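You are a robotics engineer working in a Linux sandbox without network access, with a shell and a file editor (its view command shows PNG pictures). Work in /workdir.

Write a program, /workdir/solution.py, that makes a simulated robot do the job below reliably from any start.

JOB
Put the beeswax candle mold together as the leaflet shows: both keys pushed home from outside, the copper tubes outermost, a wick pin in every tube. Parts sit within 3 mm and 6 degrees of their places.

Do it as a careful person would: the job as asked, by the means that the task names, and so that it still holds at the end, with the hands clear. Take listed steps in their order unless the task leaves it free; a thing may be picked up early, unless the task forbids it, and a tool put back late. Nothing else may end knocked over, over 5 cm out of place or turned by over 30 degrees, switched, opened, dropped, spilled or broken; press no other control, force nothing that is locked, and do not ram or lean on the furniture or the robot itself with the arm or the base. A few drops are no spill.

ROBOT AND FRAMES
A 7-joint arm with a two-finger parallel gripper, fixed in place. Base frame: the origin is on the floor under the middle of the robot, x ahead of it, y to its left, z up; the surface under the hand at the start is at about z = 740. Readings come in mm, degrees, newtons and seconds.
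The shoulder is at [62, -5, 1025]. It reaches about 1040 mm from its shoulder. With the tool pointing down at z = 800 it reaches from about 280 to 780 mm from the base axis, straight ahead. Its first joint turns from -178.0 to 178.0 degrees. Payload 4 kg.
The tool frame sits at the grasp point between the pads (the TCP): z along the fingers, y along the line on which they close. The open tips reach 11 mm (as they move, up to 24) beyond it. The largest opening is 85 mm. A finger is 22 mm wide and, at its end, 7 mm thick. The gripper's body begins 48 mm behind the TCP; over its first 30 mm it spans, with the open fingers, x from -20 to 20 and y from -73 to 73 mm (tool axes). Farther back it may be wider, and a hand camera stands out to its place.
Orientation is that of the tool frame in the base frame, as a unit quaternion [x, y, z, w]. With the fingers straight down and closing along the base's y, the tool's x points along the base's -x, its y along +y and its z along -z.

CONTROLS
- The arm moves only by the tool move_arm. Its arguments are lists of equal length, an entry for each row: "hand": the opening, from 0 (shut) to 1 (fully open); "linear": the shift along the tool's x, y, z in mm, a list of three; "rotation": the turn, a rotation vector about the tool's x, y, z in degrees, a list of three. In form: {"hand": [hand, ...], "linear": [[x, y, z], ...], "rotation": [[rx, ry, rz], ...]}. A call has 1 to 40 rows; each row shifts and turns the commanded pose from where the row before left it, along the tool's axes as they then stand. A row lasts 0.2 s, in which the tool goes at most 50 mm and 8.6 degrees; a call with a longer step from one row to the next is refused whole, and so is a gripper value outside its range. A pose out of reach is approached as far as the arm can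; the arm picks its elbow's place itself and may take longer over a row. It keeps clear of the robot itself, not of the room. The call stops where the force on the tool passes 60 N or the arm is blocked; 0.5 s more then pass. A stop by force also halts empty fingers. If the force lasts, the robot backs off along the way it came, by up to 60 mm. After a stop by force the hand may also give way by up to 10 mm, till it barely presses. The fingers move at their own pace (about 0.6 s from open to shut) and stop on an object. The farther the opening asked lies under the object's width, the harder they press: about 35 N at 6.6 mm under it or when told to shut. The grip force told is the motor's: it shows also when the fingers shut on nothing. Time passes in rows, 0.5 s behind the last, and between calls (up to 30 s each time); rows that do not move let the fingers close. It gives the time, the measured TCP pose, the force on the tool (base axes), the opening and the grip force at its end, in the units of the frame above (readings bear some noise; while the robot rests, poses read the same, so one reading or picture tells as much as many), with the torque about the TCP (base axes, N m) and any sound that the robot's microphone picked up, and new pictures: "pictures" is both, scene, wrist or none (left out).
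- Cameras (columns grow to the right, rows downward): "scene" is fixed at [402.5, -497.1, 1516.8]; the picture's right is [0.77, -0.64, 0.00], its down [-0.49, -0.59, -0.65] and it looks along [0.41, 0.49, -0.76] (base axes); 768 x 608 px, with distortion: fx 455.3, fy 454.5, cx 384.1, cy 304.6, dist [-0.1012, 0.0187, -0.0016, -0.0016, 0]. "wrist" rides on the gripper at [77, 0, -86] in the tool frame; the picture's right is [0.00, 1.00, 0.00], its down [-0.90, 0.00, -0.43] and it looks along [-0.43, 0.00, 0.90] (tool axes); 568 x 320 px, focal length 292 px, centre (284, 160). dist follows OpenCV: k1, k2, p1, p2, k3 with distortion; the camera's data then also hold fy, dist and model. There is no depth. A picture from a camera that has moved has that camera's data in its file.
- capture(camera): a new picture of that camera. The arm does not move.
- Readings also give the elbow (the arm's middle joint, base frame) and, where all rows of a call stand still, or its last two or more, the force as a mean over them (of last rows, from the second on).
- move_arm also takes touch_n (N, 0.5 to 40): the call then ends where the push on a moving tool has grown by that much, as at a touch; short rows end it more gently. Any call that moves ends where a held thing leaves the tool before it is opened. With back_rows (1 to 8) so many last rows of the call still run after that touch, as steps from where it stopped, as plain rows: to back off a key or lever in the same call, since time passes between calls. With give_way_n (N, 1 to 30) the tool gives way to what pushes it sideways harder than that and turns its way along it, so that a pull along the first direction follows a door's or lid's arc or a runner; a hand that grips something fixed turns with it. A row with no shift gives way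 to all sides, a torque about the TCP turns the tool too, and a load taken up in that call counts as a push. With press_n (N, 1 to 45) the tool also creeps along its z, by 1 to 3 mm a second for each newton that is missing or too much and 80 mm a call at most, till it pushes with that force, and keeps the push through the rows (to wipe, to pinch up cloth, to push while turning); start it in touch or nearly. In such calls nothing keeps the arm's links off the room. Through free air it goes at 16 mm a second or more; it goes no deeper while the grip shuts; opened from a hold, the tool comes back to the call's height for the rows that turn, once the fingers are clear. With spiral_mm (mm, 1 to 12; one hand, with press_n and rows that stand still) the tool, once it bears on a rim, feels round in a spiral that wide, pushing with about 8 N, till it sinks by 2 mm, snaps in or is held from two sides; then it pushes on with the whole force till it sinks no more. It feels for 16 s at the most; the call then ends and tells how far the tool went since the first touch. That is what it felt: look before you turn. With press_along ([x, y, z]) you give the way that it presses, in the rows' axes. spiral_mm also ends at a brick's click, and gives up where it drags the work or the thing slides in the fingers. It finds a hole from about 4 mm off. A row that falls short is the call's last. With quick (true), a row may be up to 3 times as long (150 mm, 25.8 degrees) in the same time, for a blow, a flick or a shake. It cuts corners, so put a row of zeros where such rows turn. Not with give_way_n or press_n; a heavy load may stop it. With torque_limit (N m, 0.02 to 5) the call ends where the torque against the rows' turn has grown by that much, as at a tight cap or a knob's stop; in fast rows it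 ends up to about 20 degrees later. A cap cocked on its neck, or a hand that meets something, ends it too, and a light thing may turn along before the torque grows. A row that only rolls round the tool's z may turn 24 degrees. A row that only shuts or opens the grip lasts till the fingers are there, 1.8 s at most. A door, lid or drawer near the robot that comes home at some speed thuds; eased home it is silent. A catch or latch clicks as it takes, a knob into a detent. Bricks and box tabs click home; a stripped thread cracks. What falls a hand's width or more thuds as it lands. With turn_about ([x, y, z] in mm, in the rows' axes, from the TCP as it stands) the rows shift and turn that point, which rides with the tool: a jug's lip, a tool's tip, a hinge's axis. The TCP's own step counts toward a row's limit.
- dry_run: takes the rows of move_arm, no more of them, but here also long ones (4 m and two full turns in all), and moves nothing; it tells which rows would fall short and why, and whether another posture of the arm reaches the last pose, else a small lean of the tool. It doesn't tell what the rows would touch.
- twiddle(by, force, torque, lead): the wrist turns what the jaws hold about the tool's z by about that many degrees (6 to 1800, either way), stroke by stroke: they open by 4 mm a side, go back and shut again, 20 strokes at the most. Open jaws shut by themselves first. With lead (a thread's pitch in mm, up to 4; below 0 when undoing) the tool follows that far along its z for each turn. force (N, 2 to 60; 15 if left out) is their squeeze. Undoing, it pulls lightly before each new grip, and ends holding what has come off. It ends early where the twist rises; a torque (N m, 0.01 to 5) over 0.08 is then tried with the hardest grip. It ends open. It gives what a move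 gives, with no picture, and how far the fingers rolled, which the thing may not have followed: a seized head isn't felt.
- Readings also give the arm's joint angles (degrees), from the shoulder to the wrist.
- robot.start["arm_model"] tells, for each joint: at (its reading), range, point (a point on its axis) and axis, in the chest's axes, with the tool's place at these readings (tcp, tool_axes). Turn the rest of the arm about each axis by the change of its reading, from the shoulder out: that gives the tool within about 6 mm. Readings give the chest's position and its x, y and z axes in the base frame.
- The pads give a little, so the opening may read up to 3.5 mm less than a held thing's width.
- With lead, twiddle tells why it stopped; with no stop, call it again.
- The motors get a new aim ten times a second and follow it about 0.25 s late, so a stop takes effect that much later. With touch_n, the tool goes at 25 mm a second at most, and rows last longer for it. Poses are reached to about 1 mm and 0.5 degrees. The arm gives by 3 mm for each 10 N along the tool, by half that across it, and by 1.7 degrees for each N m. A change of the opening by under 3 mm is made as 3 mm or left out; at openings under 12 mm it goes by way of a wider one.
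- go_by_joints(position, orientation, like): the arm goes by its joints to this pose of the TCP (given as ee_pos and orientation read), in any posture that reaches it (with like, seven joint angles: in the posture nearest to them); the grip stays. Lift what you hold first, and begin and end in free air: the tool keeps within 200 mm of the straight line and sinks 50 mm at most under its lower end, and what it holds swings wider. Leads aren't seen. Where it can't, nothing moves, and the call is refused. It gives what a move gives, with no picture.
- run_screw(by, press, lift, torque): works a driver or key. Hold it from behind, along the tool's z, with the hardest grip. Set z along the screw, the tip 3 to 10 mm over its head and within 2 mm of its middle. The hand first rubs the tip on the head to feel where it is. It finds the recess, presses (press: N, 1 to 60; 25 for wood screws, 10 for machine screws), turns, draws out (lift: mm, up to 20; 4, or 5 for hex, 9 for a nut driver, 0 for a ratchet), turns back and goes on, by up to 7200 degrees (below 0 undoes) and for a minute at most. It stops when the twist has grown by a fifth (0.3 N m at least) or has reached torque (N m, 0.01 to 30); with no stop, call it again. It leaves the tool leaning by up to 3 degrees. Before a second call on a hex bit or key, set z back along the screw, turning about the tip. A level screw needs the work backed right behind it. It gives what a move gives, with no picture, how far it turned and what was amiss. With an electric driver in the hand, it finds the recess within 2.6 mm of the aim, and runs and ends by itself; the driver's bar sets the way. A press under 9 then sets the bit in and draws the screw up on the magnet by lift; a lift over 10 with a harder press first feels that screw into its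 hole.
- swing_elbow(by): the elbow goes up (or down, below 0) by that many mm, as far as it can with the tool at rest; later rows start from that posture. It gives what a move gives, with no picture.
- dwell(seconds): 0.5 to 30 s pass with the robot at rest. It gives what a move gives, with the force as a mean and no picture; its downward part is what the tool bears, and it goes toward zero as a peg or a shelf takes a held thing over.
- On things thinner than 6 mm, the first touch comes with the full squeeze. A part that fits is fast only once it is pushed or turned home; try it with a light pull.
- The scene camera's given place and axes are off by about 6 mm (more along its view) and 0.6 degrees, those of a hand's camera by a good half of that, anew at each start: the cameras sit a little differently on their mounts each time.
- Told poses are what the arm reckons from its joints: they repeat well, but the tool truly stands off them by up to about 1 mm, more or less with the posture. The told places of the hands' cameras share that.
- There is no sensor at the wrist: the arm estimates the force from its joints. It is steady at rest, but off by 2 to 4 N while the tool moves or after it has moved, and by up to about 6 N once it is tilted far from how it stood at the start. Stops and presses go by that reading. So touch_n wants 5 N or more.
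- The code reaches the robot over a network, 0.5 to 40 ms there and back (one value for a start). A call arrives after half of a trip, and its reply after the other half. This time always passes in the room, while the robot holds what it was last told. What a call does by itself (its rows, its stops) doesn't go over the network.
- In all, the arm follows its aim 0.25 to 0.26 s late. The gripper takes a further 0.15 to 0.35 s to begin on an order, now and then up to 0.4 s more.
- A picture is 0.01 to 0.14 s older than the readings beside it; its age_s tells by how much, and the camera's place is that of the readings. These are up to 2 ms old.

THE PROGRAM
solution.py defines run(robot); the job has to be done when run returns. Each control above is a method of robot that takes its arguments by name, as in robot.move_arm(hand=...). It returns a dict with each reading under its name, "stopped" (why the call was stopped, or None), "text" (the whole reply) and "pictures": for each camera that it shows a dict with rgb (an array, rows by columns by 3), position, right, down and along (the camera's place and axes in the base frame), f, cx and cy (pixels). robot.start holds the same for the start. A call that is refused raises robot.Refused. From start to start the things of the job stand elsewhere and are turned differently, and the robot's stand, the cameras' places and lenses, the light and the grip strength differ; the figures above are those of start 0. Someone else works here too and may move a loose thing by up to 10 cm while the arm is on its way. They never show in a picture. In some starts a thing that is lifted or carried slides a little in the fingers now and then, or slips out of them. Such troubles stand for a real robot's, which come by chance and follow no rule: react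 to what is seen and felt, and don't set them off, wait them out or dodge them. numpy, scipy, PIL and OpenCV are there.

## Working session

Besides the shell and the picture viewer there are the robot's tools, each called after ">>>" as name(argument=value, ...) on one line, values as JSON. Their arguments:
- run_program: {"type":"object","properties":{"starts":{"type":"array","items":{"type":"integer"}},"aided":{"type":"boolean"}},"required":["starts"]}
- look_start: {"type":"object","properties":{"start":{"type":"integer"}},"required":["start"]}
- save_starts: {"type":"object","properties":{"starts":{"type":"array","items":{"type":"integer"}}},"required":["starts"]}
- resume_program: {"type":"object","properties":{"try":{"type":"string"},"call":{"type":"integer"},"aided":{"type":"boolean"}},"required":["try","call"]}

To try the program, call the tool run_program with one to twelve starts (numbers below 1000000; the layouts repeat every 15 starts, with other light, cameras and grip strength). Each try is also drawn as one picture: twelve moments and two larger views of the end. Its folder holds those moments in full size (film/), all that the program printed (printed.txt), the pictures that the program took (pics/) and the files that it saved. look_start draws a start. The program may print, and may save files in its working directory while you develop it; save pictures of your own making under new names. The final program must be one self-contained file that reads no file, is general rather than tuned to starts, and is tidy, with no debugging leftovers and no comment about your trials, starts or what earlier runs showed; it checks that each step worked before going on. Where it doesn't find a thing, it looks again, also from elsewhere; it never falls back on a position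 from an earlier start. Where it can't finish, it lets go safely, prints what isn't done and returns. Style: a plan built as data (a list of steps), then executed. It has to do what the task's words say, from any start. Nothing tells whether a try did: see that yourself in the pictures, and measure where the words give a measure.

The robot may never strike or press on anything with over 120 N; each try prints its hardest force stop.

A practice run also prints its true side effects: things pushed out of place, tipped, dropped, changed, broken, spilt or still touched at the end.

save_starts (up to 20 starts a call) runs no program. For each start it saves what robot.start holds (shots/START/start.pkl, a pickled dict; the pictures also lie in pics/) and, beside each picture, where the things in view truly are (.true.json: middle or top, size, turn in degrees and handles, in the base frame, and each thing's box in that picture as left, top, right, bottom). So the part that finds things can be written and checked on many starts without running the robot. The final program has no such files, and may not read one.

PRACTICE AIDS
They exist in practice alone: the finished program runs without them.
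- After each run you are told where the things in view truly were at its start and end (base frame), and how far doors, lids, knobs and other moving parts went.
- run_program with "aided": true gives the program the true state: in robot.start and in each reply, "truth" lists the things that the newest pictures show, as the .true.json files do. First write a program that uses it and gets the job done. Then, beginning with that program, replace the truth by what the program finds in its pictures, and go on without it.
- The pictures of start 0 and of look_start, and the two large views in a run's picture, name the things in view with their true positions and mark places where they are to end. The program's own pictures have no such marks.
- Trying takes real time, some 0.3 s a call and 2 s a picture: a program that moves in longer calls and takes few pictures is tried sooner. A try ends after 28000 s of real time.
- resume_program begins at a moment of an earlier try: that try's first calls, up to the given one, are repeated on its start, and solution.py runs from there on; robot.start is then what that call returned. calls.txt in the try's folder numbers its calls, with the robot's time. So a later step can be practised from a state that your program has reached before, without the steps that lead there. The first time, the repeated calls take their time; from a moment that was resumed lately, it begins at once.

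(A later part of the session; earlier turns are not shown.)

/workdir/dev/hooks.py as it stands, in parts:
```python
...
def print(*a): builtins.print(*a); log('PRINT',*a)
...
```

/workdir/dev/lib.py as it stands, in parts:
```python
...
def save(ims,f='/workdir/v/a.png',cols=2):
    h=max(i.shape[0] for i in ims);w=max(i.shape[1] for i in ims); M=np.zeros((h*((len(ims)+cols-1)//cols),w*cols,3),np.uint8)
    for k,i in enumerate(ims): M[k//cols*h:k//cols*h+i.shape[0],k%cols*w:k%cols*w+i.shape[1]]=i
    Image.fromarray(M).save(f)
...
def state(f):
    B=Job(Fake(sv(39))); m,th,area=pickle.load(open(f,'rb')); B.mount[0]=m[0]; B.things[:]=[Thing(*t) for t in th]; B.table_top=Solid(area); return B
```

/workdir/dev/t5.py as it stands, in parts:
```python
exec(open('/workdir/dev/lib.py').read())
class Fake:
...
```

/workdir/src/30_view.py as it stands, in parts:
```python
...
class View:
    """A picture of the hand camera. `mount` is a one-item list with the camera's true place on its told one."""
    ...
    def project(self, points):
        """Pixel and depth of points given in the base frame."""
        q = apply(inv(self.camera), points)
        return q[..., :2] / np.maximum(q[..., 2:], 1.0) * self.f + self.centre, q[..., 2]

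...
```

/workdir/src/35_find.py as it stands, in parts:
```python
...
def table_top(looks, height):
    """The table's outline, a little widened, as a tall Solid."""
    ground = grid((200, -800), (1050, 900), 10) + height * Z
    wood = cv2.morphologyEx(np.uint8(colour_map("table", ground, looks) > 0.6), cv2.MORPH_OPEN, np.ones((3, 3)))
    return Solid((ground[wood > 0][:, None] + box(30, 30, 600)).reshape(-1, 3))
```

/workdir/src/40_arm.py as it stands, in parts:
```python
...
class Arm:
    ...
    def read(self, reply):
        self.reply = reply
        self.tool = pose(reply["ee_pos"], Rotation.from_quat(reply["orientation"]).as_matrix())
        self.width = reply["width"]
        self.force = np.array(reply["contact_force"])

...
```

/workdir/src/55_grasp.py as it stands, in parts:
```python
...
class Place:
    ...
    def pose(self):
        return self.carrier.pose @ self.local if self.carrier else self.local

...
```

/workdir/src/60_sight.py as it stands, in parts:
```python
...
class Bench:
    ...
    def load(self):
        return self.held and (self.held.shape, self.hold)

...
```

View /workdir/v/a.png

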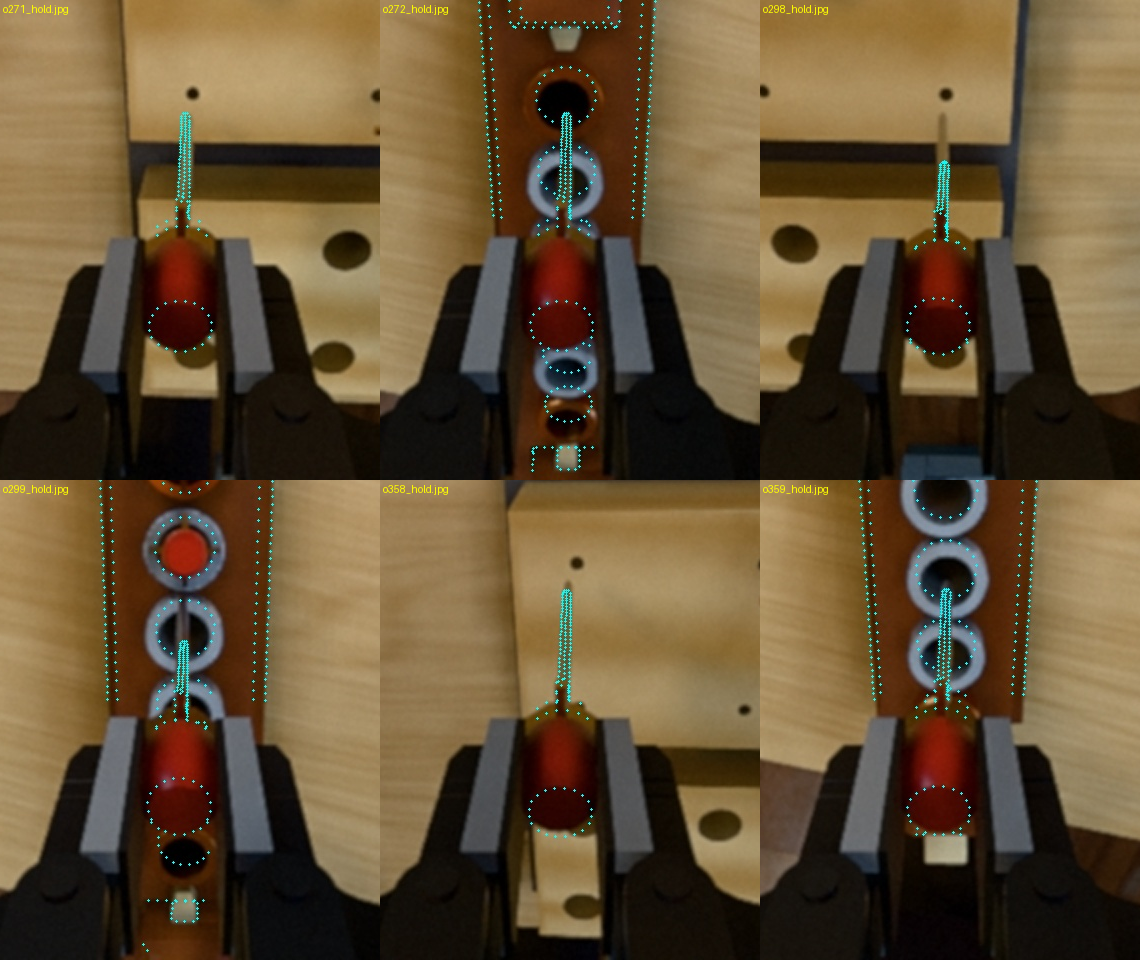

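```bash
cd /workdir; python - <<'E'
import json,glob
for s in range(0,15):
    t=json.load(open(glob.glob(f'shots/{s}/pics/*scene.true.json')[0] if glob.glob(f'shots/{s}/pics/*scene.true.json') else glob.glob(f'shots/{s}/**/*scene*.true.json',recursive=True)[0]))
    t=t if isinstance(t,list) else t.get('things',t)
    print(s,[(tuple(o['centre']),o['yaw'],o.get('tilt')) for o in t if 'pin' in o['name']])
E
sed -n '/wick pin 1/,$p' runs/016_start59/log.txt | grep -v '  study' | grep -v '  mold' | grep -v reply| cut -c1-130 | sed -n '95,220p'
```

```text
0 [((648.0, -121.0, 803.0), -87.0, 2), ((652.0, -191.0, 803.0), -87.0, 2), ((656.0, -261.0, 803.0), -87.0, 2), ((712.0, -117.0, 803.0), -87.0, 2)]
1 [((625.0, -26.0, 803.0), -90.0, 2), ((625.0, -96.0, 803.0), -90.0, 2), ((625.0, -166.0, 803.0), -90.0, 2), ((690.0, -26.0, 803.0), -90.0, 2)]
2 [((576.0, -64.0, 803.0), -90.0, 2), ((575.0, -134.0, 803.0), -90.0, 2), ((575.0, -204.0, 803.0), -90.0, 2), ((641.0, -64.0, 803.0), -90.0, 2)]
3 [((581.0, -68.0, 803.0), -94.0, 2), ((576.0, -138.0, 803.0), -94.0, 2), ((571.0, -208.0, 803.0), -94.0, 2), ((645.0, -73.0, 803.0), -94.0, 2)]
4 [((522.0, -4.0, 803.0), -88.0, 2), ((524.0, -74.0, 803.0), -88.0, 2), ((526.0, -144.0, 803.0), -88.0, 2), ((587.0, -2.0, 803.0), -88.0, 2)]
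5 [((526.0, -27.0, 803.0), -90.0, 2), ((526.0, -97.0, 803.0), -90.0, 2), ((526.0, -167.0, 803.0), -90.0, 2), ((591.0, -27.0, 803.0), -90.0, 2)]
6 [((588.0, -163.0, 803.0), -87.0, 2), ((592.0, -233.0, 803.0), -87.0, 2), ((596.0, -303.0, 803.0), -87.0, 2), ((653.0, -160.0, 803.0), -87.0, 2)]
7 [((529.0, -29.0, 803.0), -89.0, 2), ((531.0, -99.0, 803.0), -89.0, 2), ((533.0, -169.0, 803.0), -89.0, 2), ((594.0, -27.0, 803.0), -89.0, 2)]
8 [((575.0, -127.0, 803.0), -90.0, 2), ((576.0, -197.0, 803.0), -90.0, 2), ((575.0, -267.0, 803.0), -90.0, 2), ((640.0, -127.0, 803.0), -90.0, 2)]
9 [((643.0, -224.0, 803.0), -89.0, 2), ((643.0, -294.0, 803.0), -89.0, 2), ((644.0, -364.0, 803.0), -89.0, 2), ((707.0, -223.0, 803.0), -89.0, 2)]
10 [((577.0, -215.0, 803.0), -89.0, 2), ((577.0, -285.0, 803.0), -89.0, 2), ((578.0, -355.0, 803.0), -89.0, 2), ((641.0, -214.0, 803.0), -89.0, 2)]
11 [((526.0, -126.0, 803.0), -90.0, 2), ((526.0, -196.0, 803.0), -90.0, 2), ((526.0, -266.0, 803.0), -90.0, 2), ((591.0, -126.0, 803.0), -90.0, 2)]
12 [((610.0, -178.0, 803.0), -90.0, 2), ((611.0, -248.0, 803.0), -90.0, 2), ((610.0, -318.0, 803.0), -90.0, 2), ((675.0, -178.0, 803.0), -90.0, 2)]
13 [((626.0, -77.0, 803.0), -90.0, 2), ((626.0, -147.0, 803.0), -90.0, 2), ((626.0, -217.0, 803.0), -90.0, 2), ((691.0, -77.0, 803.0), -90.0, 2)]
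14 [((576.0, -77.0, 803.0), -90.0, 2), ((576.0, -147.0, 803.0), -90.0, 2), ((576.0, -217.0, 803.0), -90.0, 2), ((640.0, -77.0, 803.0), -90.0, 2)]
[394  1191 1887]   insert short 37.3 F [1.4 0.5 0.3] [  6.9   0.  -36.7] [-0.   0.4  0.1]
[395  1193 1899]   hold [39, 40, 22, 40, 28] [ 0.2  0.1 -0. ] [0.  0.4 0. ] w 14.8
[396  1196 1918]   insert short 41.1 F [ 2.  -0.9  0.6] [  4.2  -0.  -40.9] [ 0.1 -0.3  0. ]
[397  1198 1931]   hold [44, 44, 40, 44, 32] [-0.  0.  0.] [-0.  -0.2  0. ] w 14.8
[398  1201 1943]   insert short 67.2 F [-0.6 -1.1  0.3] [ 10.6  -0.5 -66.3] [ 0.  -0.   0.1]
[399  1202 1951]   hold [38, 39, 28, 26, 30] [-0.7  0.2 -0.4] [-0.1 -0.4  0. ] w 14.8
[400  1205 1965]   insert short 66.1 F [-0.2 -0.5 -1.1] [  8.8   1.5 -65.6] [-0.2 -0.   0.1]
[401  1206 1977]   hold [39, 39, 26, 27, 39] [-0.1  0.1 -0. ] [-0.1 -0.1  0. ] w 14.8
[402  1208 1989]   insert short 79.8 F [-0.3  0.2 -0.2] [ 12.   -1.3 -78.9] [-0.3  0.   0.1]
[403  1210 1993] PRINT wick pin 5: the pin does not go in
[404  1211 1997] put cost 0.1 tilt 9 open 35 early 0 room 29 on base
[405  1213 2000]   hold [41, 40, 29, 40, 21] [0.1 0.1 0. ] [-0.1  0.1  0. ] w 14.8
[406  1215 2017]   insert short 60.1 F [ 0.1 -0.7  0.6] [  8.5  -1.7 -59.5] [ 0.4 -0.5  0.1]
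[407  1217 2024]   hold [34, 37, 22, 20, 30] [ 0.5 -0.4 -0.3] [0.1 1.  0. ] w 14.8
[408  1219 2029]   insert short 75.0 F [ 0.2 -0.2  0.7] [ 10.1   0.8 -74.3] [-0.2  0.5  0. ]
[409  1220 2033]   hold [39, 37, 34, 22, 23] [-0.1  0.1 -0. ] [-0.  -0.2  0. ] w 14.8
[410  1222 2038]   insert short 73.7 F [ 0.7 -0.2 -0.5] [  8.   -1.5 -73.3] [-0.1 -0.1  0.1]
[411  1224 2042]   hold [40, 40, 22, 37, 21] [-0.2 -0.  -0. ] [ 0.  -0.2  0. ] w 14.8
[412  1227 2057]   insert short 43.0 F [ 0.2  1.  -0.2] [  7.6  -0.5 -42.3] [ 0.5 -0.2 -0.2]
[413  1230 2063]   hold [41, 40, 28, 37, 26] [-0.2 -0.1 -0. ] [ 0.1 -0.1  0. ] w 14.8
[414  1233 2073]   insert short 45.1 F [ 0.2 -0.9  0.9] [  6.3   0.9 -44.6] [0.  0.6 0.1]
[415  1235 2079]   hold [32, 33, 30, 26, 28] [-0.3 -0.2 -0.1] [ 0.2 -0.2  0. ] w 14.8
[416  1238 2089]   insert short 45.2 F [ 0.4 -0.1  0.8] [  6.5  -0.3 -44.8] [-0.2 -0.1  0.2]
[417  1240 2095] PRINT wick pin 5: the pin does not go in
[418  1242 2097] SET ASIDE
[418  1242 2097] put cost 0.1 tilt 8 open 35 early 0 room 33 on rack
[419  1246 2106]   hold [26, 26, 8, 7, 26] [-0.2 -0.1 -0. ] [ 0.1 -0.2  0. ] w 14.8
[420  1247 2110]   hold [27, 26, 6, 7, 8] [-0.  -0.1 -0. ] [ 0.  -0.1  0. ] w 14.8
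[421  1250 2120]   insert short 0.7 F [-1.   4.2  5.2] [ 0.3 -0.5 -0.7] [ 0.1  0.5 -0.4]
[430  1275 2157] locate pin [ 629.2 -198.5  796.6] up [-98.  -5.  20.] moved 117.9 q 0.38
[430  1275 2157] pick pin cost 6.6 at (0, 0, 45) w14.8 tilt 20 open 35 room 6 to base [520.  147.1 834.5]
[436  1289 2176]   hold [22, 22, 23, 14, 13] [-4.  -0.   4.5] [ 0.1 -7.9 -0.2] w 14.8
[436  1289 2176] put cost 3.4 tilt 52 open 35 early 0 room 17 on base
[437  1296 2191]   hold [4, 3, -1, 1, -4] [ 0.2 -0.1 -0.2] [-0.   0.3 -0. ] w 14.8
[438  1301 2213]   insert short 9.5 F [0.4 0.4 2. ] [-8.  -0.  -5.2] [ 0.1 -0.5  0.2]
[439  1303 2222]   hold [8, 7, 7, 3, -7] [-0.1  0.1  0.1] [-0.  -0.2  0.1] w 13.9
[440  1308 2234]   insert short 9.5 F [1.  0.5 2.9] [-7.   0.4 -6.5] [-0.  -0.2  0.2]
[441  1311 2240]   hold [10, 10, 10, -2, 4] [-0.1  0.2 -0. ] [-0.1  0.   0.1] w 13.9
[442  1315 2251]   insert short 9.5 F [ 1.4 -0.1  2.2] [-7.1 -0.5 -6.4] [0.  0.  0.3]
[443  1318 2258]   hold [11, 10, 10, 10, -3] [-0.1 -0.1  0.2] [ 0.  -0.3 -0. ] w 13.9
[444  1323 2270] PRINT wick pin 5: the pin slipped out of the fingers
[451  1343 2303] locate pin [507.4 174.4 862.3] up [ 43. -88.  22.] moved 168.9 q 0.56
[451  1343 2304] pick pin cost 6.8 at (0, 0, 45) w14.8 tilt 62 open 22 room 13 to base [519.4 147.2 834.5]
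[456  1356 2325]   hold [49, 48, 43, 48, 33] [-0.5  0.6  0. ] [-0.5 -0.3  0.1] w 14.8
[456  1356 2325] put cost 0.3 tilt 15 open 35 early 0 room 33 on base
[457  1362 2337]   hold [32, 35, 24, 22, 25] [ 0.8 -0.4 -0.3] [ 0.1  0.7 -0. ] w 14.8
[458  1367 2353]   insert short 2.4 F [-0.5 -0.9  0.5] [-1.3 -0.6 -2.1] [ 0.1 -0.1 -0.2]
[462  1374 2365] NOT SEATED pin 0.51 [-2.1 -2.2  1.2] 5.2 2.3
[464  1379 2373] locate pin [516.  144.4 836.1] up [ 9.  9. 99.] moved 5.3 q 0.56
[464  1379 2373] pick pin cost 0.2 at (0, 0, 45) w14.8 tilt 7 open 35 room 45 to base [520.4 146.6 834.5]
[469  1390 2393]   hold [32, 29, 28, 29, 26] [ 0.2 -0.3 -0. ] [0.2 0.2 0. ] w 14.8
[469  1390 2393] put cost 0.0 tilt 0 open 35 early 0 room 42 on base
[470  1392 2396]   hold [31, 29, 38, 39, 34] [-7.8 -0.1 -1.3] [ 0.  -9.8  0. ] w 14.8
[471  1394 2404]   hold [48, 44, 36, 22, 22] [ 0.3 -0.1  0. ] [0.1 0.1 0. ] w 14.8
[472  1398 2431]   insert short 26.2 F [ 1.5 -0.2 -0.9] [  6.    0.5 -25.6] [ 0.3  0.1 -0.1]
[473  1400 2444]   hold [38, 35, 18, 29, 29] [ 0.2 -0.2  0. ] [0.2 0.4 0. ] w 14.8
[474  1403 2461]   insert short 32.2 F [ 2.4 -0.3  0.8] [  5.3  -0.  -31.8] [-0.3  0.1  0.1]
[475  1406 2473]   hold [32, 31, 29, 25, 36] [15.4  0.1 13.3] [-0.1 24.   0. ] w 14.8
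[476  1408 2477]   hold [20, 19, 15, 12, 7] [ 0.1  0.1 -0. ] [-0.1  0.1  0. ] w 14.8
[477  1413 2484]   insert short -2.0 F [ 0.4 -1.  -0.1] [-0.7 -0.   2.2] [ 0.1  0.2 -0.1]
[481  1420 2493] NOT SEATED pin 0.47 [ 1.3 -2.4  0.7] 4.1 5.4
[483  1425 2500] locate pin [518.4 149.5 835. ] up [  1.  -2. 100.] moved 10.8 q 0.54
[483  1425 2500] pick pin cost 0.0 at (0, 0, 45) w14.8 tilt 1 open 35 room 42 to base [519.5 146.9 834.5]
[489  1439 2521]   hold [29, 28, 26, 28, 12] [-0.4 -0.2 -0. ] [-0.  -0.3 -0. ] w 14.8
[489  1439 2521] put cost 0.0 tilt 0 open 35 early 0 room 41 on base
[490  1440 2524]   hold [43, 43, 48, 42, 42] [-8.3 -0.3 -1.1] [ 0.2 -9.7  0. ] w 14.8
[491  1442 2529]   hold [55, 55, 55, 50, 36] [-0.8 -0.1 -0. ] [ 0.  -0.8  0. ] w 14.8
[492  1444 2534]   insert short 83.6 F [ 0.4  0.1 -0.2] [ 16.2  -0.4 -82. ] [ 0.2 -0.2  0.2]
[493  1445 2538]   hold [54, 54, 54, 37, 22] [0.2 0.1 0. ] [0.  0.2 0. ] w 14.8
[494  1447 2544]   insert short 83.3 F [-0.8  0.9  0.6] [ 15.7  -0.2 -81.8] [-0.1 -0.3 -0.5]
[495  1448 2547]   hold [53, 55, 39, 55, 34] [ 0.2 -0.1  0.2] [0.1 0.3 0. ] w 14.8
[496  1450 2555]   insert short 69.3 F [0.7 0.  0.7] [ 11.8   1.  -68.2] [-0.1  0.2  0.1]
[497  1452 2559]   hold [54, 54, 54, 40, 19] [-0.3 -0.1  0.1] [ 0.1 -0.1  0. ] w 14.8
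[498  1453 2563]   insert short 82.4 F [ 0.8 -0.4 -0.5] [ 15.    1.2 -81.1] [-0.1 -0.1  0.1]
[499  1455 2565]   hold [55, 55, 55, 36, 53] [-0.3 -0.1  0.1] [ 0.  -0.1  0. ] w 14.8
[500  1457 2570]   insert short 69.0 F [ 1.  -2.1  1.6] [ 12.5   2.  -67.9] [ 0.1 -0.   0.1]
[501  1458 2574]   hold [53, 54, 54, 32, 45] [ 0.  -0.2  0.1] [0.1 0.  0. ] w 14.8
[502  1460 2580]   insert short 68.9 F [ 1.2 -0.7  0.1] [ 13.5  -0.6 -67.6] [0.1 0.1 0.1]
[503  1462 2585] PRINT wick pin 5: the pin does not go in
[504  1463 2587] SET ASIDE
[504  1463 2587] put cost 0.2 tilt 10 open 35 early 0 room 29 on rack
[505  1467 2595]   hold [35, 34, 34, 37, 26] [-1.5  0.3 -0.5] [-0.1 -1.7 -0. ] w 14.8
[506  1469 2598]   hold [35, 32, 22, 27, 25] [0.5 0.  0.1] [-0.1  0.4 -0. ] w 14.8
[507  1471 2601]   insert short 48.6 F [-0.6  0.5  0.8] [ 10.2   1.  -47.5] [-0.3 -0.1  0.2]
[508  1472 2604]   hold [35, 31, 25, 31, 35] [-0.2  0.1 -0.2] [ 0.  -0.2 -0. ] w 14.8
[509  1474 2607]   insert short 48.4 F [0.6 0.1 0.8] [ 10.7  -0.2 -47.2] [ 0.1  0.2 -0.2]
[510  1475 2610]   hold [38, 36, 27, 36, 35] [ 0.4 -0.1  0.1] [0.1 0.3 0. ] w 14.8
[511  1477 2613]   insert short 48.5 F [-0.5  0.4  0.8] [ 10.9   0.5 -47.2] [ 0.1 -0.1 -0.2]
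[512  1478 2616]   hold [37, 33, 30, 33, 24] [0.2 0.  0.1] [-0.   0.4  0. ] w 14.8
[513  1480 2619]   insert short 48.4 F [-0.3  1.2  1.4] [  8.3   0.6 -47.7] [ 0.  -0.1  0.3]
[514  1481 2622]   hold [34, 29, 29, 29, 35] [-0.5  0.1 -0.1] [-0.  -0.6 -0. ] w 14.8
[515  1483 2625]   insert short 48.5 F [-0.1  0.1  1.3] [ 10.1  -0.8 -47.5] [ 0.2 -0.2 -0.2]
[516  1484 2628]   hold [32, 33, 33, 23, 29] [3.1 0.1 0.5] [-0.   3.7  0. ] w 14.8
[517  1486 2632]   hold [35, 33, 33, 32, 30] [0.4 0.1 0. ] [-0.1  0.4 -0. ] w 14.8
[518  1487 2635]   insert short 49.0 F [-0.3 -0.2 -1.4] [  7.1   1.5 -48.5] [-0.2  0.5 -0.2]
[545  1576 2784] survey [ 2.   0.2 11.9] [ 0.4 -0.1  0.1] {'pin': 5}
[548  1610 2821] locate pin [ 640.4 -217.1  802.9] up [  5.  -5. 100.] moved 2.4 q 0.39
[548  1610 2821] pick pin cost 0.1 at (0, 0, 45) w14.8 tilt 4 open 35 room 35 to base [520.1 147.  834.5]
[553  1620 2835]   hold [27, 28, 24, 28, 18] [-0.8  0.  -0.1] [-0.1 -0.6  0. ] w 14.8
[553  1620 2835] put cost 0.0 tilt 1 open 35 early 0 room 41 on base
[554  1624 2845]   hold [32, 31, 31, 12, 28] [-0.1  0.1 -0. ] [-0.1  0.2 -0. ] w 14.8
[555  1629 2857]   insert short -0.5 F [-0.5 -1.7  2. ] [ 0.4 -0.5  0.5] [ 0.1 -0.1  0.1]
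[559  1636 2870] SEATED pin 0.42 [-0.6 -0.3 -0.1] 2.6 -3.4
[559  1636 2870] ===== wick pin 6
[562  1649 2888] locate pin [604.6 235.  756. ] up [-98.  -6. -18.] moved 3.0 q 0.51
[562  1649 2893] PRINT wick pin 6: the pin cannot be grasped where it is
[562  1649 2893] ===== wick pin 3
[564  1660 2907] locate pin [605.4 234.8 755. ] up [-99.  -5. -14.] moved 3.6 q 0.48
[564  1660 2913] PRINT wick pin 3: the pin cannot be grasped where it is
[564  1660 2913] ===== wick pin 6
[566  1672 2929] locate pin [606.  234.7 753.9] up [-99.  -4. -16.] moved 2.3 q 0.58
[566  1672 2933] PRINT wick pin 6: the pin cannot be grasped where it is
[567  1679 2941] PRINT Not done: wick pin 3, wick pin 6
```

```bash
cd /workdir; sed -n '/wick pin 1/,$p' runs/016_start47/log.txt | grep -v '  study' | grep -v '  mold' | grep -v 'reply stopped in row.*force on the tool changed' | grep -v ' hold ' | grep -v 'insert short [0-9][0-9]' | cut -c1-190 | head -70
```

```text
[252   792 1082] ===== wick pin 1
[254   797 1090] locate pin [576.8 -63.1 804.8] up [  1.  -4. 100.] moved 2.2 q 0.59
[254   797 1090] pick pin cost 0.2 at (0, 0, 45) w14.8 tilt 2 open 35 room 42 to base [595.7 270.  834.5]
[259   810 1107] put cost 0.6 tilt 13 open 35 early 0 room 45 on base
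[272   836 1165] PRINT wick pin 1: the pin does not go in
[273   837 1168] put cost 0.5 tilt 11 open 35 early 0 room 46 on base
[288   864 1234] PRINT wick pin 1: the pin does not go in
[289   866 1237] SET ASIDE
[289   866 1237] put cost 0.2 tilt 9 open 35 early 0 room 26 on rack
[315   928 1356] PRINT wick pin 1: the pin is not where it was
[319   936 1368] locate pin [ 575.8 -133.4  805.4] up [  2.  -3. 100.] moved 2.2 q 0.56
[319   936 1368] pick pin cost 0.3 at (0, 0, 45) w14.8 tilt 2 open 35 room 46 to base [596.  270.6 834.5]
[324   947 1385] put cost 0.2 tilt 0 open 35 early 0 room 42 on base
[326   957 1406]   insert short 0.3 F [-0.7 -0.9  1.4] [-0.2  0.2 -0.3] [-0.1  0.3 -0. ]
[330   964 1417] SEATED pin 0.61 [0.6 0.4 1. ] 1.1 -1.0
[330   964 1417] ===== wick pin 2
[333   973 1432] locate pin [ 575.  -203.4  803.2] up [  3.  -2. 100.] moved 1.9 q 0.57
[333   973 1432] pick pin cost 0.3 at (0, 0, 45) w14.8 tilt 2 open 35 room 48 to base [603.4 239.3 834.5]
[338   987 1454] put cost 0.1 tilt 1 open 35 early 0 room 43 on base
[340   997 1474]   insert short -1.0 F [-1.4  0.9  0.4] [-0.3  0.1  1. ] [ 0.  -0.2 -0. ]
[344  1004 1485] SEATED pin 0.66 [0.2 0.4 1.6] 0.3 0.4
[344  1004 1485] ===== wick pin 3
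[346  1010 1493] locate pin [641.2 -67.7 803.3] up [  2.   5. 100.] moved 8.6 q 0.66
[346  1010 1493] pick pin cost 0.3 at (0, 0, 45) w14.8 tilt 3 open 35 room 46 to base [611.  208.1 834.5]
[351  1021 1511] put cost 0.6 tilt 13 open 35 early 0 room 44 on base
[366  1048 1578] PRINT wick pin 3: the pin does not go in
[367  1049 1581] put cost 0.5 tilt 9 open 35 early 0 room 44 on base
[380  1070 1656] PRINT wick pin 3: the pin does not go in
[381  1072 1661] SET ASIDE
[381  1072 1661] put cost 0.1 tilt 8 open 35 early 0 room 32 on rack
[384  1084 1683]   insert short -1.0 F [ 0.6 -1.4  1.1] [-0.8  0.1  0.7] [ 0.  -0.2  0.1]
[394  1110 1729] locate pin [ 589.  -227.6  812.8] up [-45.  88. -16.] moved 111.2 q 0.62
[394  1110 1729] pick pin cost 7.6 at (0, 0, 45) w14.8 tilt 39 open 35 room 20 to base [611.1 208.6 834.5]
[399  1120 1748] put cost 4.2 tilt 60 open 35 early 0 room 24 on base
[402  1134 1777]   insert short 2.0 F [-1.2  0.   1.9] [-1.8  0.8 -0.8] [ 0.1 -0.4 -0.3]
[407  1146 1797] SEATED pin 0.61 [ 0.8  1.8 -0.3] 1.3 -1.1
[407  1146 1797] ===== wick pin 4
[409  1152 1807] locate pin [ 643.  -134.1  804.8] up [ -3.  -7. 100.] moved 5.9 q 0.55
[409  1152 1807] pick pin cost 0.3 at (0, 0, 45) w14.8 tilt 5 open 35 room 46 to base [617.9 177.4 834.5]
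[414  1163 1823]    reply stopped in row 6: the held thing left the tool; the commanded pose is now the measured one |  F [-1.6 -0.2 -0.6] w 5.7
[414  1163 1823] PRINT wick pin 4: the pin slipped out of the fingers
[421  1182 1858] locate pin [ 641.1 -136.   805.5] up [  1.  -6. 100.] moved 45.7 q 0.61
[421  1182 1858] pick pin cost 0.3 at (0, 0, 45) w14.8 tilt 4 open 35 room 43 to base [617.9 177.4 834.5]
[426  1192 1876] put cost 0.2 tilt 4 open 35 early 0 room 46 on base
[444  1228 1973] PRINT wick pin 4: the pin does not go in
[445  1229 1976] SET ASIDE
[445  1229 1976] put cost 0.2 tilt 11 open 35 early 0 room 27 on rack
[470  1287 2100] PRINT wick pin 4: the pin is not where it was
[474  1297 2119] locate pin [ 640.1 -205.6  803.1] up [  2.  -3. 100.] moved 4.0 q 0.67
[474  1297 2119] pick pin cost 0.3 at (0, 0, 45) w14.8 tilt 2 open 35 room 39 to base [618.6 177.6 834.5]
[479  1309 2139] put cost 0.5 tilt 10 open 35 early 0 room 44 on base
[482  1321 2172]   insert short 0.8 F [-2.8  0.   4.7] [-0.8 -0.5 -0.8] [0.1 0.1 0.1]
[486  1327 2186] SEATED pin 0.68 [-0.2  1.2  1.1] 0.8 -0.8
[486  1327 2186] ===== wick pin 5
[509  1400 2337] survey [ 0.4  1.5 -3.3] [-0.   0.2 -0. ] {'pin': 5}
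[511  1422 2373] locate pin [411.1 315.7 754.5] up [ 67. -72. -15.] moved 3.2 q 0.62
[511  1422 2374] pick pin cost 4.5 at (0, 0, 45) w14.8 tilt 9 open 35 room 34 to None [480.  100.  747.3]
[515  1431 2389] PRINT wick pin 5: the fingers did not close on the pin
[519  1440 2404] locate pin [412.3 316.4 754.2] up [ 67. -72. -16.] moved 1.8 q 0.62
[519  1440 2404] pick pin cost 8.8 at (0, 0, 45) w14.8 tilt 24 open 35 room 38 to base [626.  146.1 834.5]
[524  1450 2420] put cost 6.9 tilt 75 open 35 early 6 room 28 on base
[527  1467 2454]   insert short -0.7 F [-1.4  0.1  1.7] [ 0.8  0.3 -0.1] [-0.1  0.3 -0.1]
[531  1476 2469] SEATED pin 0.62 [ 0.2  0.6 -0.2] 1.0 1.3
[531  1476 2469] ===== wick pin 6
[554  1553 2601] survey [ 0.4  1.  -3.1] [-0.1  0.2 -0. ] {'pin': 5}
[554  1553 2601] PRINT wick pin 6: no pin is in sight
[579  1641 2753] survey [ 0.3  1.3 -3. ] [-0.   0.3 -0. ] {'pin': 5}
[579  1641 2753] PRINT wick pin 6: no pin is in sight
[604  1729 2917] survey [ 0.4  1.5 -3.1] [ 0.   0.2 -0. ] {'pin': 5}
[604  1729 2917] PRINT wick pin 6: no pin is in sight
```

```bash
cd /workdir; ls runs/016_start59/pics | sed -n '300,306p'; cat runs/016_start59/pics/$(ls runs/016_start59/pics | grep json | sed -n '160p'); echo; sed -n '271,273p' runs/016_start59/calls.txt | cut -c1-200; for s in 47 59; do echo == $s; sed '/wick pin 1/,$d' runs/016_start$s/log.txt | grep -E '=====| hold |slipped' | awk '/=====/{n=$0; sub(/.*===== /,"",n)} !/=====/{print n, $0}' | sed 's/\[[0-9, -]*\] \[/[/' | awk '{print}' | cut -c1-100 | python -c "
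import sys,re
for l in sys.stdin:
    m=re.findall(r'\[([^\]]*)\]',l)
    if 'slipped' in l: print(l.strip()); continue
    try: a=[float(x) for x in m[-2].split()]; b=[float(x) for x in m[-1].split()]
    except: continue
    if max(map(abs,a))>1.0 or max(map(abs,b))>1.2: print(l.strip())
"; done
```

```text
267_wrist.png
268_wrist.json
268_wrist.png
269_wrist.json
269_wrist.png
272_wrist.json
272_wrist.png
{"position": [492.4, -107.4, 951.0], "right": [-0.8776, 0.4705, -0.0929], "down": [0.3899, 0.8127, 0.4329], "along": [0.2792, 0.3437, -0.8966], "f": 291.8, "cx": 284.0, "cy": 160.0, "age_s": 0.031}
271 895.2 s move_arm
272 899.2 s move_arm
273 904.0 s move_arm
== 47
sealing strip [ 30   129  158]   hold [-1.2  0.1  1.7] [ 0.  -1.4 -0. ] w 28.8
key 1 [ 85   270  326]   hold [-0.   0.3  1.3] [-0.  -2.6  0.1] w 18.0
key 1 [ 86   276  334]   hold [ 0.3 -0.5 -0.2] [-0.   1.3 -0.1] w 18.0
tube 4 [174   523  624]   hold [-1.3  0.3  1.7] [-0.  -1.2  0. ] w 27.9
tube 5 [194   626  807] PRINT the pewter slipped out of the fingers
tube 5 [207   659  854] PRINT the pewter slipped out of the fingers
tube 6 [235   749 1007]   hold [-0.6  0.2  2.7] [-0.  -2.7  0. ] w 28.8
== 59
tube 3 [152   456  588]   hold [ 1.2 -0.3 -0.3] [-0.1  0.4 -0. ] w 28.7
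tube 4 [164   486  631]   hold [-1.5 -0.1  0.8] [-0.  -0.8  0.1] w 27.5
```

```bash
cd /workdir; cat > dev/p1.py <<'E'
exec(open('/workdir/dev/lib.py').read())
import json
out=[]
for s in (47,59):
    for f in sorted(glob.glob(f'runs/016_start{s}/pics/*_wrist.png')):
        im=np.array(Image.open(f).convert('RGB')).astype(float)
        w=im[205:240,272:296]
        if ((w[...,0]>2.5*w[...,1]+10)).mean()>0.6: out.append(f)
print(len(out)); pickle.dump(out,open('dev/pinpics.pkl','wb'))
sel=out[::5][:40]
ims=[]
for f in sel:
    im=cv2.resize(np.array(Image.open(f).convert('RGB'))[110:260,262:306],None,fx=3,fy=3,interpolation=cv2.INTER_CUBIC)
    cv2.putText(im,f[14:16]+'/'+f[-13:-10],(2,12),0,0.45,(255,255,0),1); ims.append(im)
save(ims,cols=12)
E
python dev/p1.py
```

```text
176
```

View /workdir/v/a.png

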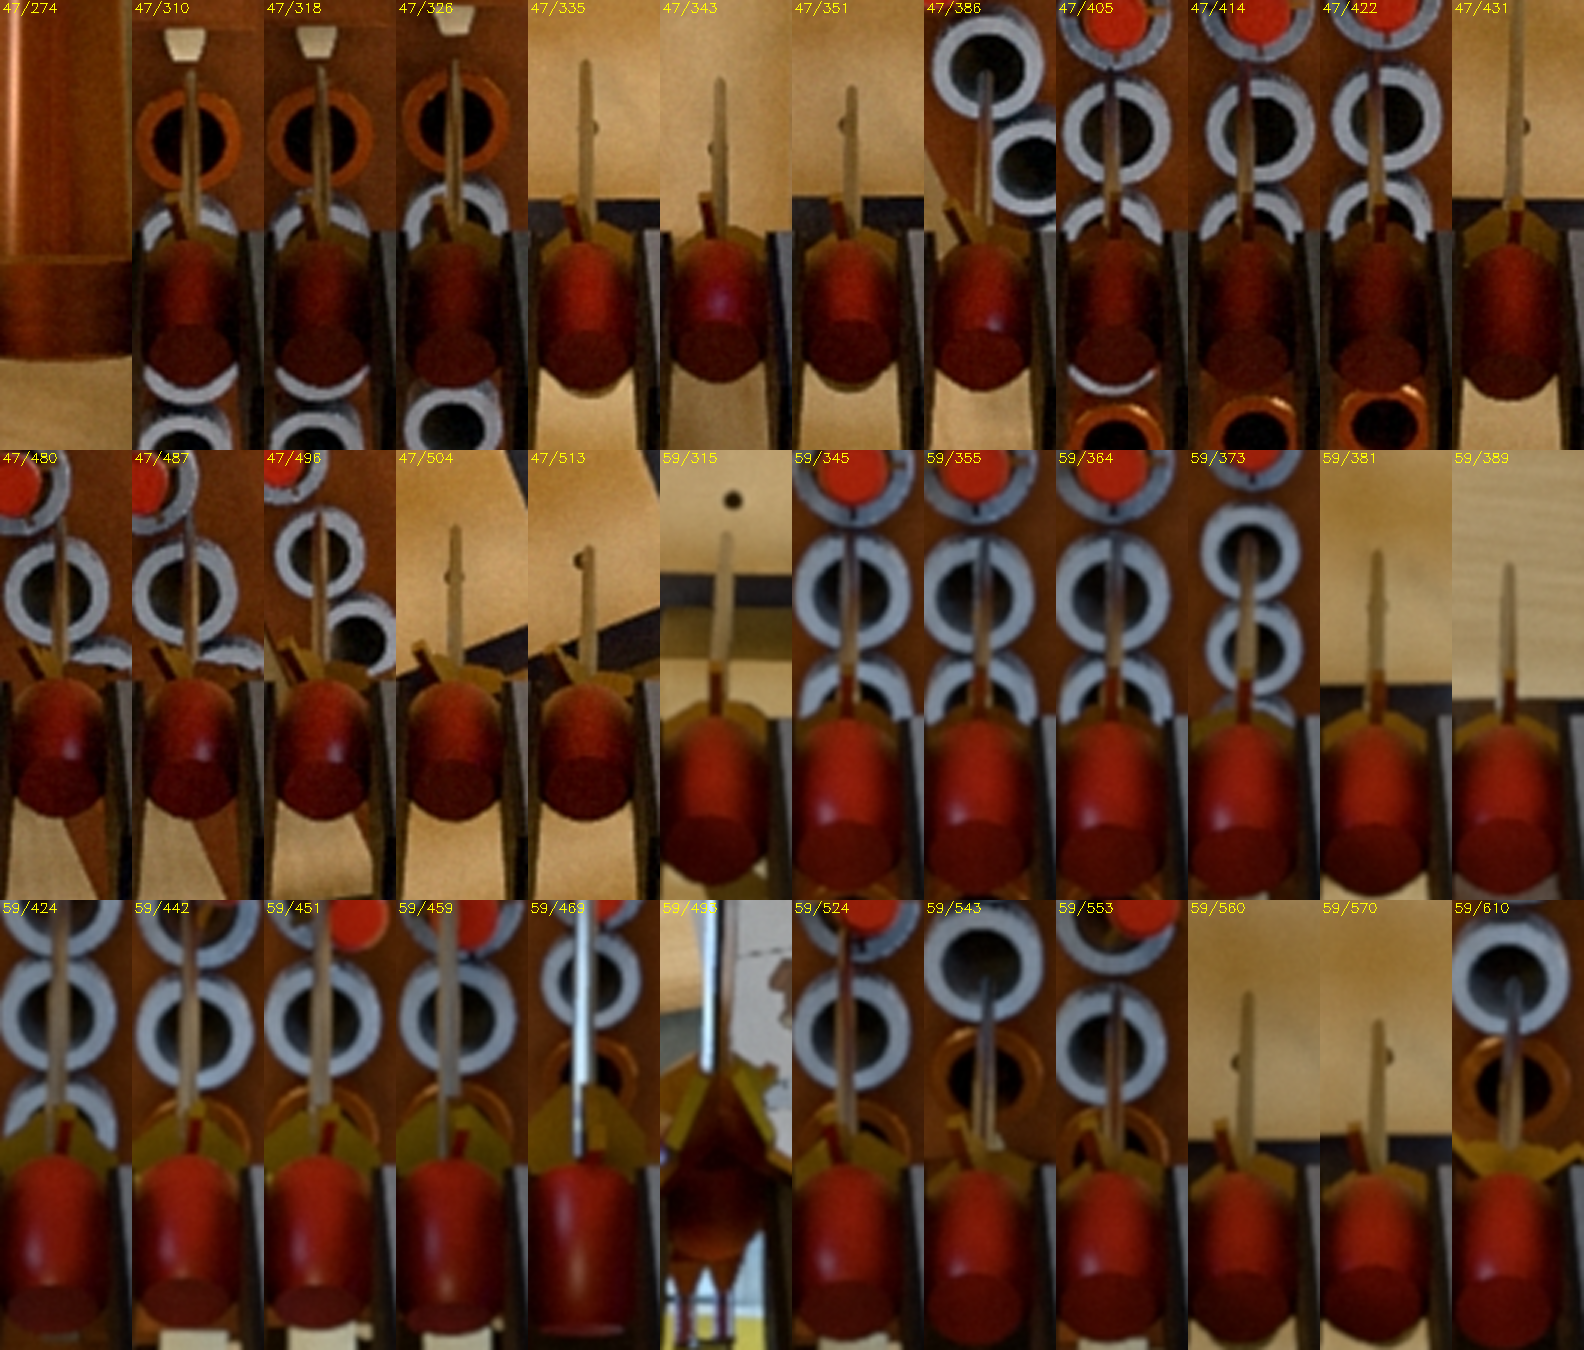

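```bash
cd /workdir; grep -B7 -A6 'no place to look' runs/016_start59/log.txt | grep -v '  study' | cut -c1-150 | head -40; grep -B4 -A3 'pewter slipped' runs/016_start47/log.txt | cut -c1-170; grep survey runs/016_start59/log.txt; nproc; sed -n 1,197p src/10_geometry.py | grep -n "def \|class "
```

```text
[170   509  670] SEATED pewter 0.64 [0.5 0.1 0.9] 0.4 -2.5
[170   509  670] ===== tube 5
[175   528  695] PRINT tube 5: no place to look from
[177   535  702] PRINT tube 5: no place to look from
[179   538  705] PRINT tube 5: no place to look from
[181   541  708] PRINT tube 5: no place to look from
[197   578  754]   mold 0.73 [-0.2  0.3  0. ] [0.  0.  0.1]
[205   610  821] survey [ 2.2  0.3 11.9] [ 0.4 -0.2  0.1] {}
[207   646  861] locate pewter [ 536.4 -106.3  760.3] up [ -6. 100.   6.] moved 1.4 q 0.71
[207   646  904] PRINT tube 5: the pewter cannot be grasped where it is
[207   646  904] ===== tube 6
[193   623  801]   hold [38, 41, 22, 41, 22] [-0.7 -0.2  0.1] [-0.   0.5 -0. ] w 19.2
[193   623  801] put cost 0.3 tilt 4 open 39 early 0 room 25 on None
[194   626  807]    reply stopped in row 15: the held thing left the tool; the commanded pose is now the measured one |  F [-1.8 -2.7  0.6] w 9.9
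[194   626  807] PRINT tube 5: the arm stopped on its way: stopped in row 15: the held thing left the tool; the commanded pose is now the measured one
[194   626  807] PRINT the pewter slipped out of the fingers
[199   637  822]   study pewter 0.06 [-2.2 -3.2 -0.3] [-0.7  1.6 -0.4]
[199   637  824]   study pewter 0.83 [ 27.8 -43.9  -8.9] [-111.4   30.8  121.9]
[201   645  832]   study pewter 0.81 [-0.1  0.1 -0.2] [ 0.  -0.3 -0.1]
--
[206   657  849]   hold [65, 63, 62, 53, 58] [-0.2  0.8 -0. ] [-0.3 -0.   0.6] w 28.8
[206   657  849] put cost 4.9 tilt 60 open 48 early 9 room 34 on base
[207   659  854]    reply stopped in row 6: the held thing left the tool; the commanded pose is now the measured one |  F [-2.3 -3.9 -2. ] w 18.0
[207   659  854] PRINT tube 5: the arm stopped on its way: stopped in row 6: the held thing left the tool; the commanded pose is now the measured one
[207   659  854] PRINT the pewter slipped out of the fingers
[212   670  868]   study pewter 0.02 [-0.4  0.1  0.3] [ 0.3 -1.  -0. ]
[212   670  870]   study pewter 0.86 [-36.  -38.5  -8.9] [-104.1   43.8  118.1]
[214   678  879]   study pewter 0.83 [-0.1 -0.  -0.3] [-0.4 -0.2  0.1]
[ 22    81  146] survey [ 1.5  0.9 12.2] [ 0.4 -0.   0.1] {}
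[205   610  821] survey [ 2.2  0.3 11.9] [ 0.4 -0.2  0.1] {}
[545  1576 2784] survey [ 2.   0.2 11.9] [ 0.4 -0.1  0.1] {'pin': 5}
2
7:def unit(v):
12:def turn(axis, degrees):
17:def rotvec(R):
21:def pose(p=(0, 0, 0), R=np.eye(3)):
27:def spin(axis, degrees):
31:def flat(x, y, z, yaw):
36:def inv(T):
40:def apply(T, points):
44:def shifted(T, by):
48:def nudged(T, d):
53:def difference(A, B):
58:def heading(v):
62:def angle(a, b):
66:def wrap(degrees):
70:def align(a, b):
80:def box(x, y, z):
86:def ring(radius, z, x=0.0, y=0.0, sides=20):
91:def lathe(*profile):
96:def rectangle(dx, dy, z, x=0.0, y=0.0):
100:class Solid:
103:    def __init__(self, corners):
118:    def distance(self, points):
122:    def hides(self, points, eye):
133:class Shape:
136:    def __init__(self, pieces, rims=(), step=4.0):
144:    def distance(self, points):
147:    def lowest(self, T):
151:    def outline(self):
174:    def skin(self):
188:    def cloud(self):
```

```bash
cd /workdir; sed -n '/===== tube 5/,/===== wick pin 1/p' runs/016_start59/log.txt | grep -v '  mold\| hold ' | cut -c1-140 | head -40; python - <<'E'
exec(open('/workdir/dev/lib.py').read())
for f in sorted(glob.glob('runs/016_start59/s*tube5.pkl')):
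    B=state(f); print(f)
    for t in B.things:
        if t.kind in('pewter','copper') and t.place is None: print(t.kind,t.pose[:3,3],t.pose[:3,2])
    print(B.table_top.corners.min(0),B.table_top.corners.max(0))
E
```

```text
[170   509  670] ===== tube 5
[172   519  680]   study pewter 0.02 [-1.1 -0.2  0.1] [ 0.5 -1.2 -1.6]
[172   519  682]   study pewter 0.37 [ 24.4 -17.9  46. ] [  7.7 -83.    7.5]
[175   528  691]   study pewter 0.02 [ 3.7 -0.9 -4.4] [-1.2  3.4  0.1]
[175   528  695]   study pewter 0.65 [  82.3 -144.3   28.5] [ 14.6 -57.2  94.3]
[175   528  695] PRINT tube 5: no place to look from
[177   535  702] PRINT tube 5: no place to look from
[179   538  705] PRINT tube 5: no place to look from
[181   541  708] PRINT tube 5: no place to look from
[205   610  821] survey [ 2.2  0.3 11.9] [ 0.4 -0.2  0.1] {}
[207   646  861]   study pewter 0.71 [-0.4 -0.8  0.7] [-0.5 -0.7  0.2]
[207   646  861] locate pewter [ 536.4 -106.3  760.3] up [ -6. 100.   6.] moved 1.4 q 0.71
[207   646  904] PRINT tube 5: the pewter cannot be grasped where it is
[207   646  904] ===== tube 6
[209   680  943]   study copper 0.46 [-0.4 -1.9 -0.6] [-0.7  0.2 -0.7]
[209   680  943]   study copper 0.69 [-0.6 -2.8  2.2] [22.7 -2.  -4.3]
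[209   680  943] locate copper [529.8 -24.  751.4] up [-100.   -7.    6.] moved 7.7 q 0.69
[209   680  946] pick copper cost 10.0 at (0, 0, 0) w20.4 tilt 30 open 27 room 8 to rack [ 428.9 -214.4  801.6]
[211   693  960]   study copper 0.71 [1.1 0.  0. ] [-0.1  0.7 -0.3]
[214   699  970] put cost 4.6 tilt 60 open 40 early 0 room 19 on rack
[215   706  988]   study rack 0.48 [ 0.2 -0.3 -0. ] [ 0.  -0.   0.1]
[216   709  993]   insert short -0.5 F [-1.3 -1.1  1.6] [-0.7  0.2 -0.2] [0.1 0.  0. ]
[221   719 1010]   study copper 0.65 [-0.4 -2.2  0.1] [-2.5 -0.5  0.6]
[221   719 1010]   study copper 0.69 [-0.8 -3.5  0.1] [-3.9 -0.1  0. ]
[221   719 1010] locate copper [ 428.4 -218.3  801.7] up [  0.   6. 100.] moved 7.2 q 0.69
[221   719 1010] pick copper cost 0.3 at (0, 0, 47) w28.4 tilt 4 open 48 room 30 to base [489.6 138.9 812.5]
[223   725 1018]   study copper 0.56 [-0.2  0.8  0. ] [-0.2 -0.6  0.1]
[226   731 1029] put cost 0.3 tilt 0 open 48 early 4.5 room 35 on base
[229   743 1054]   insert short -2.0 F [ 0.9 -2.3 -0.1] [0.9 0.3 2. ] [-0.3 -0.1 -0. ]
[233   751 1068]   study copper 0.53 [1.8 0.6 0.9] [ 0.1 -0.6 -5.2]
[233   751 1068] SEATED copper 0.53 [1.2 0.7 0.9] 0.6 -0.4
[233   751 1068] ===== tube 5
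[235   762 1087]   study pewter 0.63 [-0.1 -0.2 -0.5] [-0.4  3.   0.3]
[235   762 1088]   study pewter 0.67 [-0.1 -0.2 -0.5] [  0.6 -12.1  -0.6]
[235   762 1088] locate pewter [ 536.2 -106.5  759.8] up [ -6. 100.   6.] moved 0.7 q 0.67
[235   762 1124] SHOVE pewter [ 536.2 -106.5  759.8] [-2.4 39.9  0. ] [ 0.2  0.  -1. ]
[242   817 1193]   study pewter 0.32 [-1.2 -0.8 -1.1] [-2.4  0.3  0.1]
[242   817 1193]   study pewter 0.75 [-1.  -7.2 -2. ] [-3.1 -5.1  0.3]
[242   817 1193] locate pewter [532.9 -73.5 757.9] up [ -7. 100.  -0.] moved 8.9 q 0.75
[242   817 1196] pick pewter cost 7.0 at (0, 0, 47) w28.4 tilt 15 open 48 room 25 to rack [ 429.2 -214.9  801.6]
runs/016_start59/s170_tube5.pkl
pewter [1023.09 -417.64  765.49] [0.99 0.05 0.13]
copper [516.44 -23.96 753.15] [-1.   -0.06  0.06]
[ 335. -655.  440.] [1055.  785. 1040.]
runs/016_start59/s233_tube5.pkl
pewter [ 536.36 -106.27  760.32] [-0.06  1.    0.06]
[ 335. -445.  440.] [1055.  775. 1040.]
```

```bash
cd /workdir; cat dev/t5.py | head -30; cat dev/t4.py dev/all4.sh; python - <<'E'
exec(open('/workdir/dev/lib.py').read())
import json
ims=[]
fs=sorted(glob.glob('runs/016_start59/pics/*_wrist.png'))[:12]
for f in fs:
    j=json.load(open(f[:-3]+'json')); j['rgb']=np.array(Image.open(f).convert('RGB'))
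    v=View(j,np.eye(4),85,[np.eye(4)])
    im=v.rgb.copy(); p,d=v.project(np.array([[1023,-417.6,765.5],[1105,-562,794]]))
    for u in p: cv2.circle(im,(int(u[0]),int(u[1])),14,(0,255,255),1)
    ims.append(im)
save(ims[3:9],cols=2)
E
```

```text
exec(open('/workdir/dev/lib.py').read())
class Fake:
    def __init__(s,d): s.start=d[0]
def load(s):
    d=sv(s); B=Job(Fake(d)); mount,things,area=pickle.load(open(f'dev/found{s}.pkl','rb')); B.mount[0]=mount[0]; B.table_top=Solid(area)
    B.things+=[Thing(k,T) for k,T in things]; return B,[mkview(r,B.mount) for r in d[1:]],truths(d)
if __name__=='__main__':
 kind='pewter'; sh=SHAPES[kind]
 for s,p in ((30,(575,-264,802)),(32,(381,-159,751)),(36,(545,-217,802)),(39,(613,-344,799)),(44,(538,-106,759))):
    B,V,tr=load(s); B.things[:]=[t for t in B.things if t.kind not in('pewter','copper','key')]
    t=[t for t in tr if np.linalg.norm(np.subtract(t['centre'],p))<3][0]
    masked=[t.body for t in B.things if t.kind not in CARRIERS]; L=[(v,v.cover(B.bodies(),masked)) for v in V]
    C=np.array([pose(p,turn(Z,a)@turn(Y,t['tilt'])) for a in range(0,360,6)]); T=C[likeness(sh,C,L).argmax()]
    T=fit(T,[(sh,np.eye(4),L)],LOOSE); G=np.array(guesses(kind,L,B.table_top,744)); G=G[buried(sh,G,B.bodies())<.5]; lk=likeness(sh,G,L); Q=np.array(best_apart(kind,lk,G,300)); e=apart(kind,Q,T)
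    col=sum(colour_votes(sh,T[None],v,c) for v,c in L)
    print(s,t['tilt'],T[:3,3],T[:3,2],'q',round(quality(sh,T,L),2),'col',(col[0]/col[1]),'like',likeness(sh,T[None],L),'min guess',apart(kind,G,T).min().round(),'ranks',[(int(i),int(e[i])) for i in np.flatnonzero(e<25)[:4]],np.sort(lk)[::-1][[0,12,50,200]], apply(inv(B.one('rack').pose),T[:3,3]))
    pts,nrm,_=sh.skin; w=apply(T,pts); tn=[]
    for v,c in L:
        seen,_,wh=v.seen(w,c); f=((v.camera[:3,3]-w)*(nrm@T[:3,:3].T)).sum(1)>0; tn.append(v.tones[wh[:,1],wh[:,0]][seen&f])
    print('   tones',*np.percentile(np.vstack(tn),[20,50,80],axis=0).T)
exec(open('/workdir/dev/lib.py').read())
class Fake:
    def __init__(s,d): s.start=d[0]
def go(s):
    d=sv(s); B=Bench(Fake(d)); V=[mkview(r,B.mount) for r in d[1:]]; tr=true_bodies(truths(d)); t0=time.time()
    B.overview=lambda:V[:8]
    def lr(thing,dist,sides):
        Q.append(f'[{thing.kind} {thing.pose[:2,3].round()}]'); return {'base':V[8:12],'rack':V[12:16],'tray':V[16:]}[thing.kind]
    B.look_round=lr; Q=[]; f=B.find; ts=B.take_stock
    def take(k,v): Q.clear(); ts(k,v)
    B.take_stock=take
    def find(k,*a,**kw):
        res=f(k,*a,**kw); line=k[:3]
        for q,T in res:
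            e=[np.linalg.norm(U[:3,3]-T[:3,3]) for a,U,_ in tr if a==k]
            line+=f' {100*q:.0f}'+('' if k=='pin' or not e or min(e)<3.5 else f'/{min(e):.0f}' if len(e)>=INVENTORY[k] or min(e)<30 else '?')
            if k in('pan','leaflet'): line+=f'({T[0,3]:.0f},{T[1,3]:.0f},{heading(T[:3,0]):.0f})'
        Q.append(line); return res
    B.find=find
    B.survey(); print(s,' '.join(Q),round(time.time()-t0),flush=True)
    pickle.dump((B.mount,[(t.kind,t.pose) for t in B.things],B.table_top.corners),open(f'/workdir/dev/found{s}.pkl','wb'))
    return V,B
if __name__=='__main__':
  for s in map(int,sys.argv[1:]): V,B=go(s)
  save([overlay(v,B.bodies(),1.5) for v in [V[i] for i in(0,2,5,7,13,17)]])
export OMP_NUM_THREADS=1; python dev/t4.py 30 32 33 36 > v/o1 & python dev/t4.py 37 39 43 44 >v/o2; wait; cat v/o1 v/o2
```

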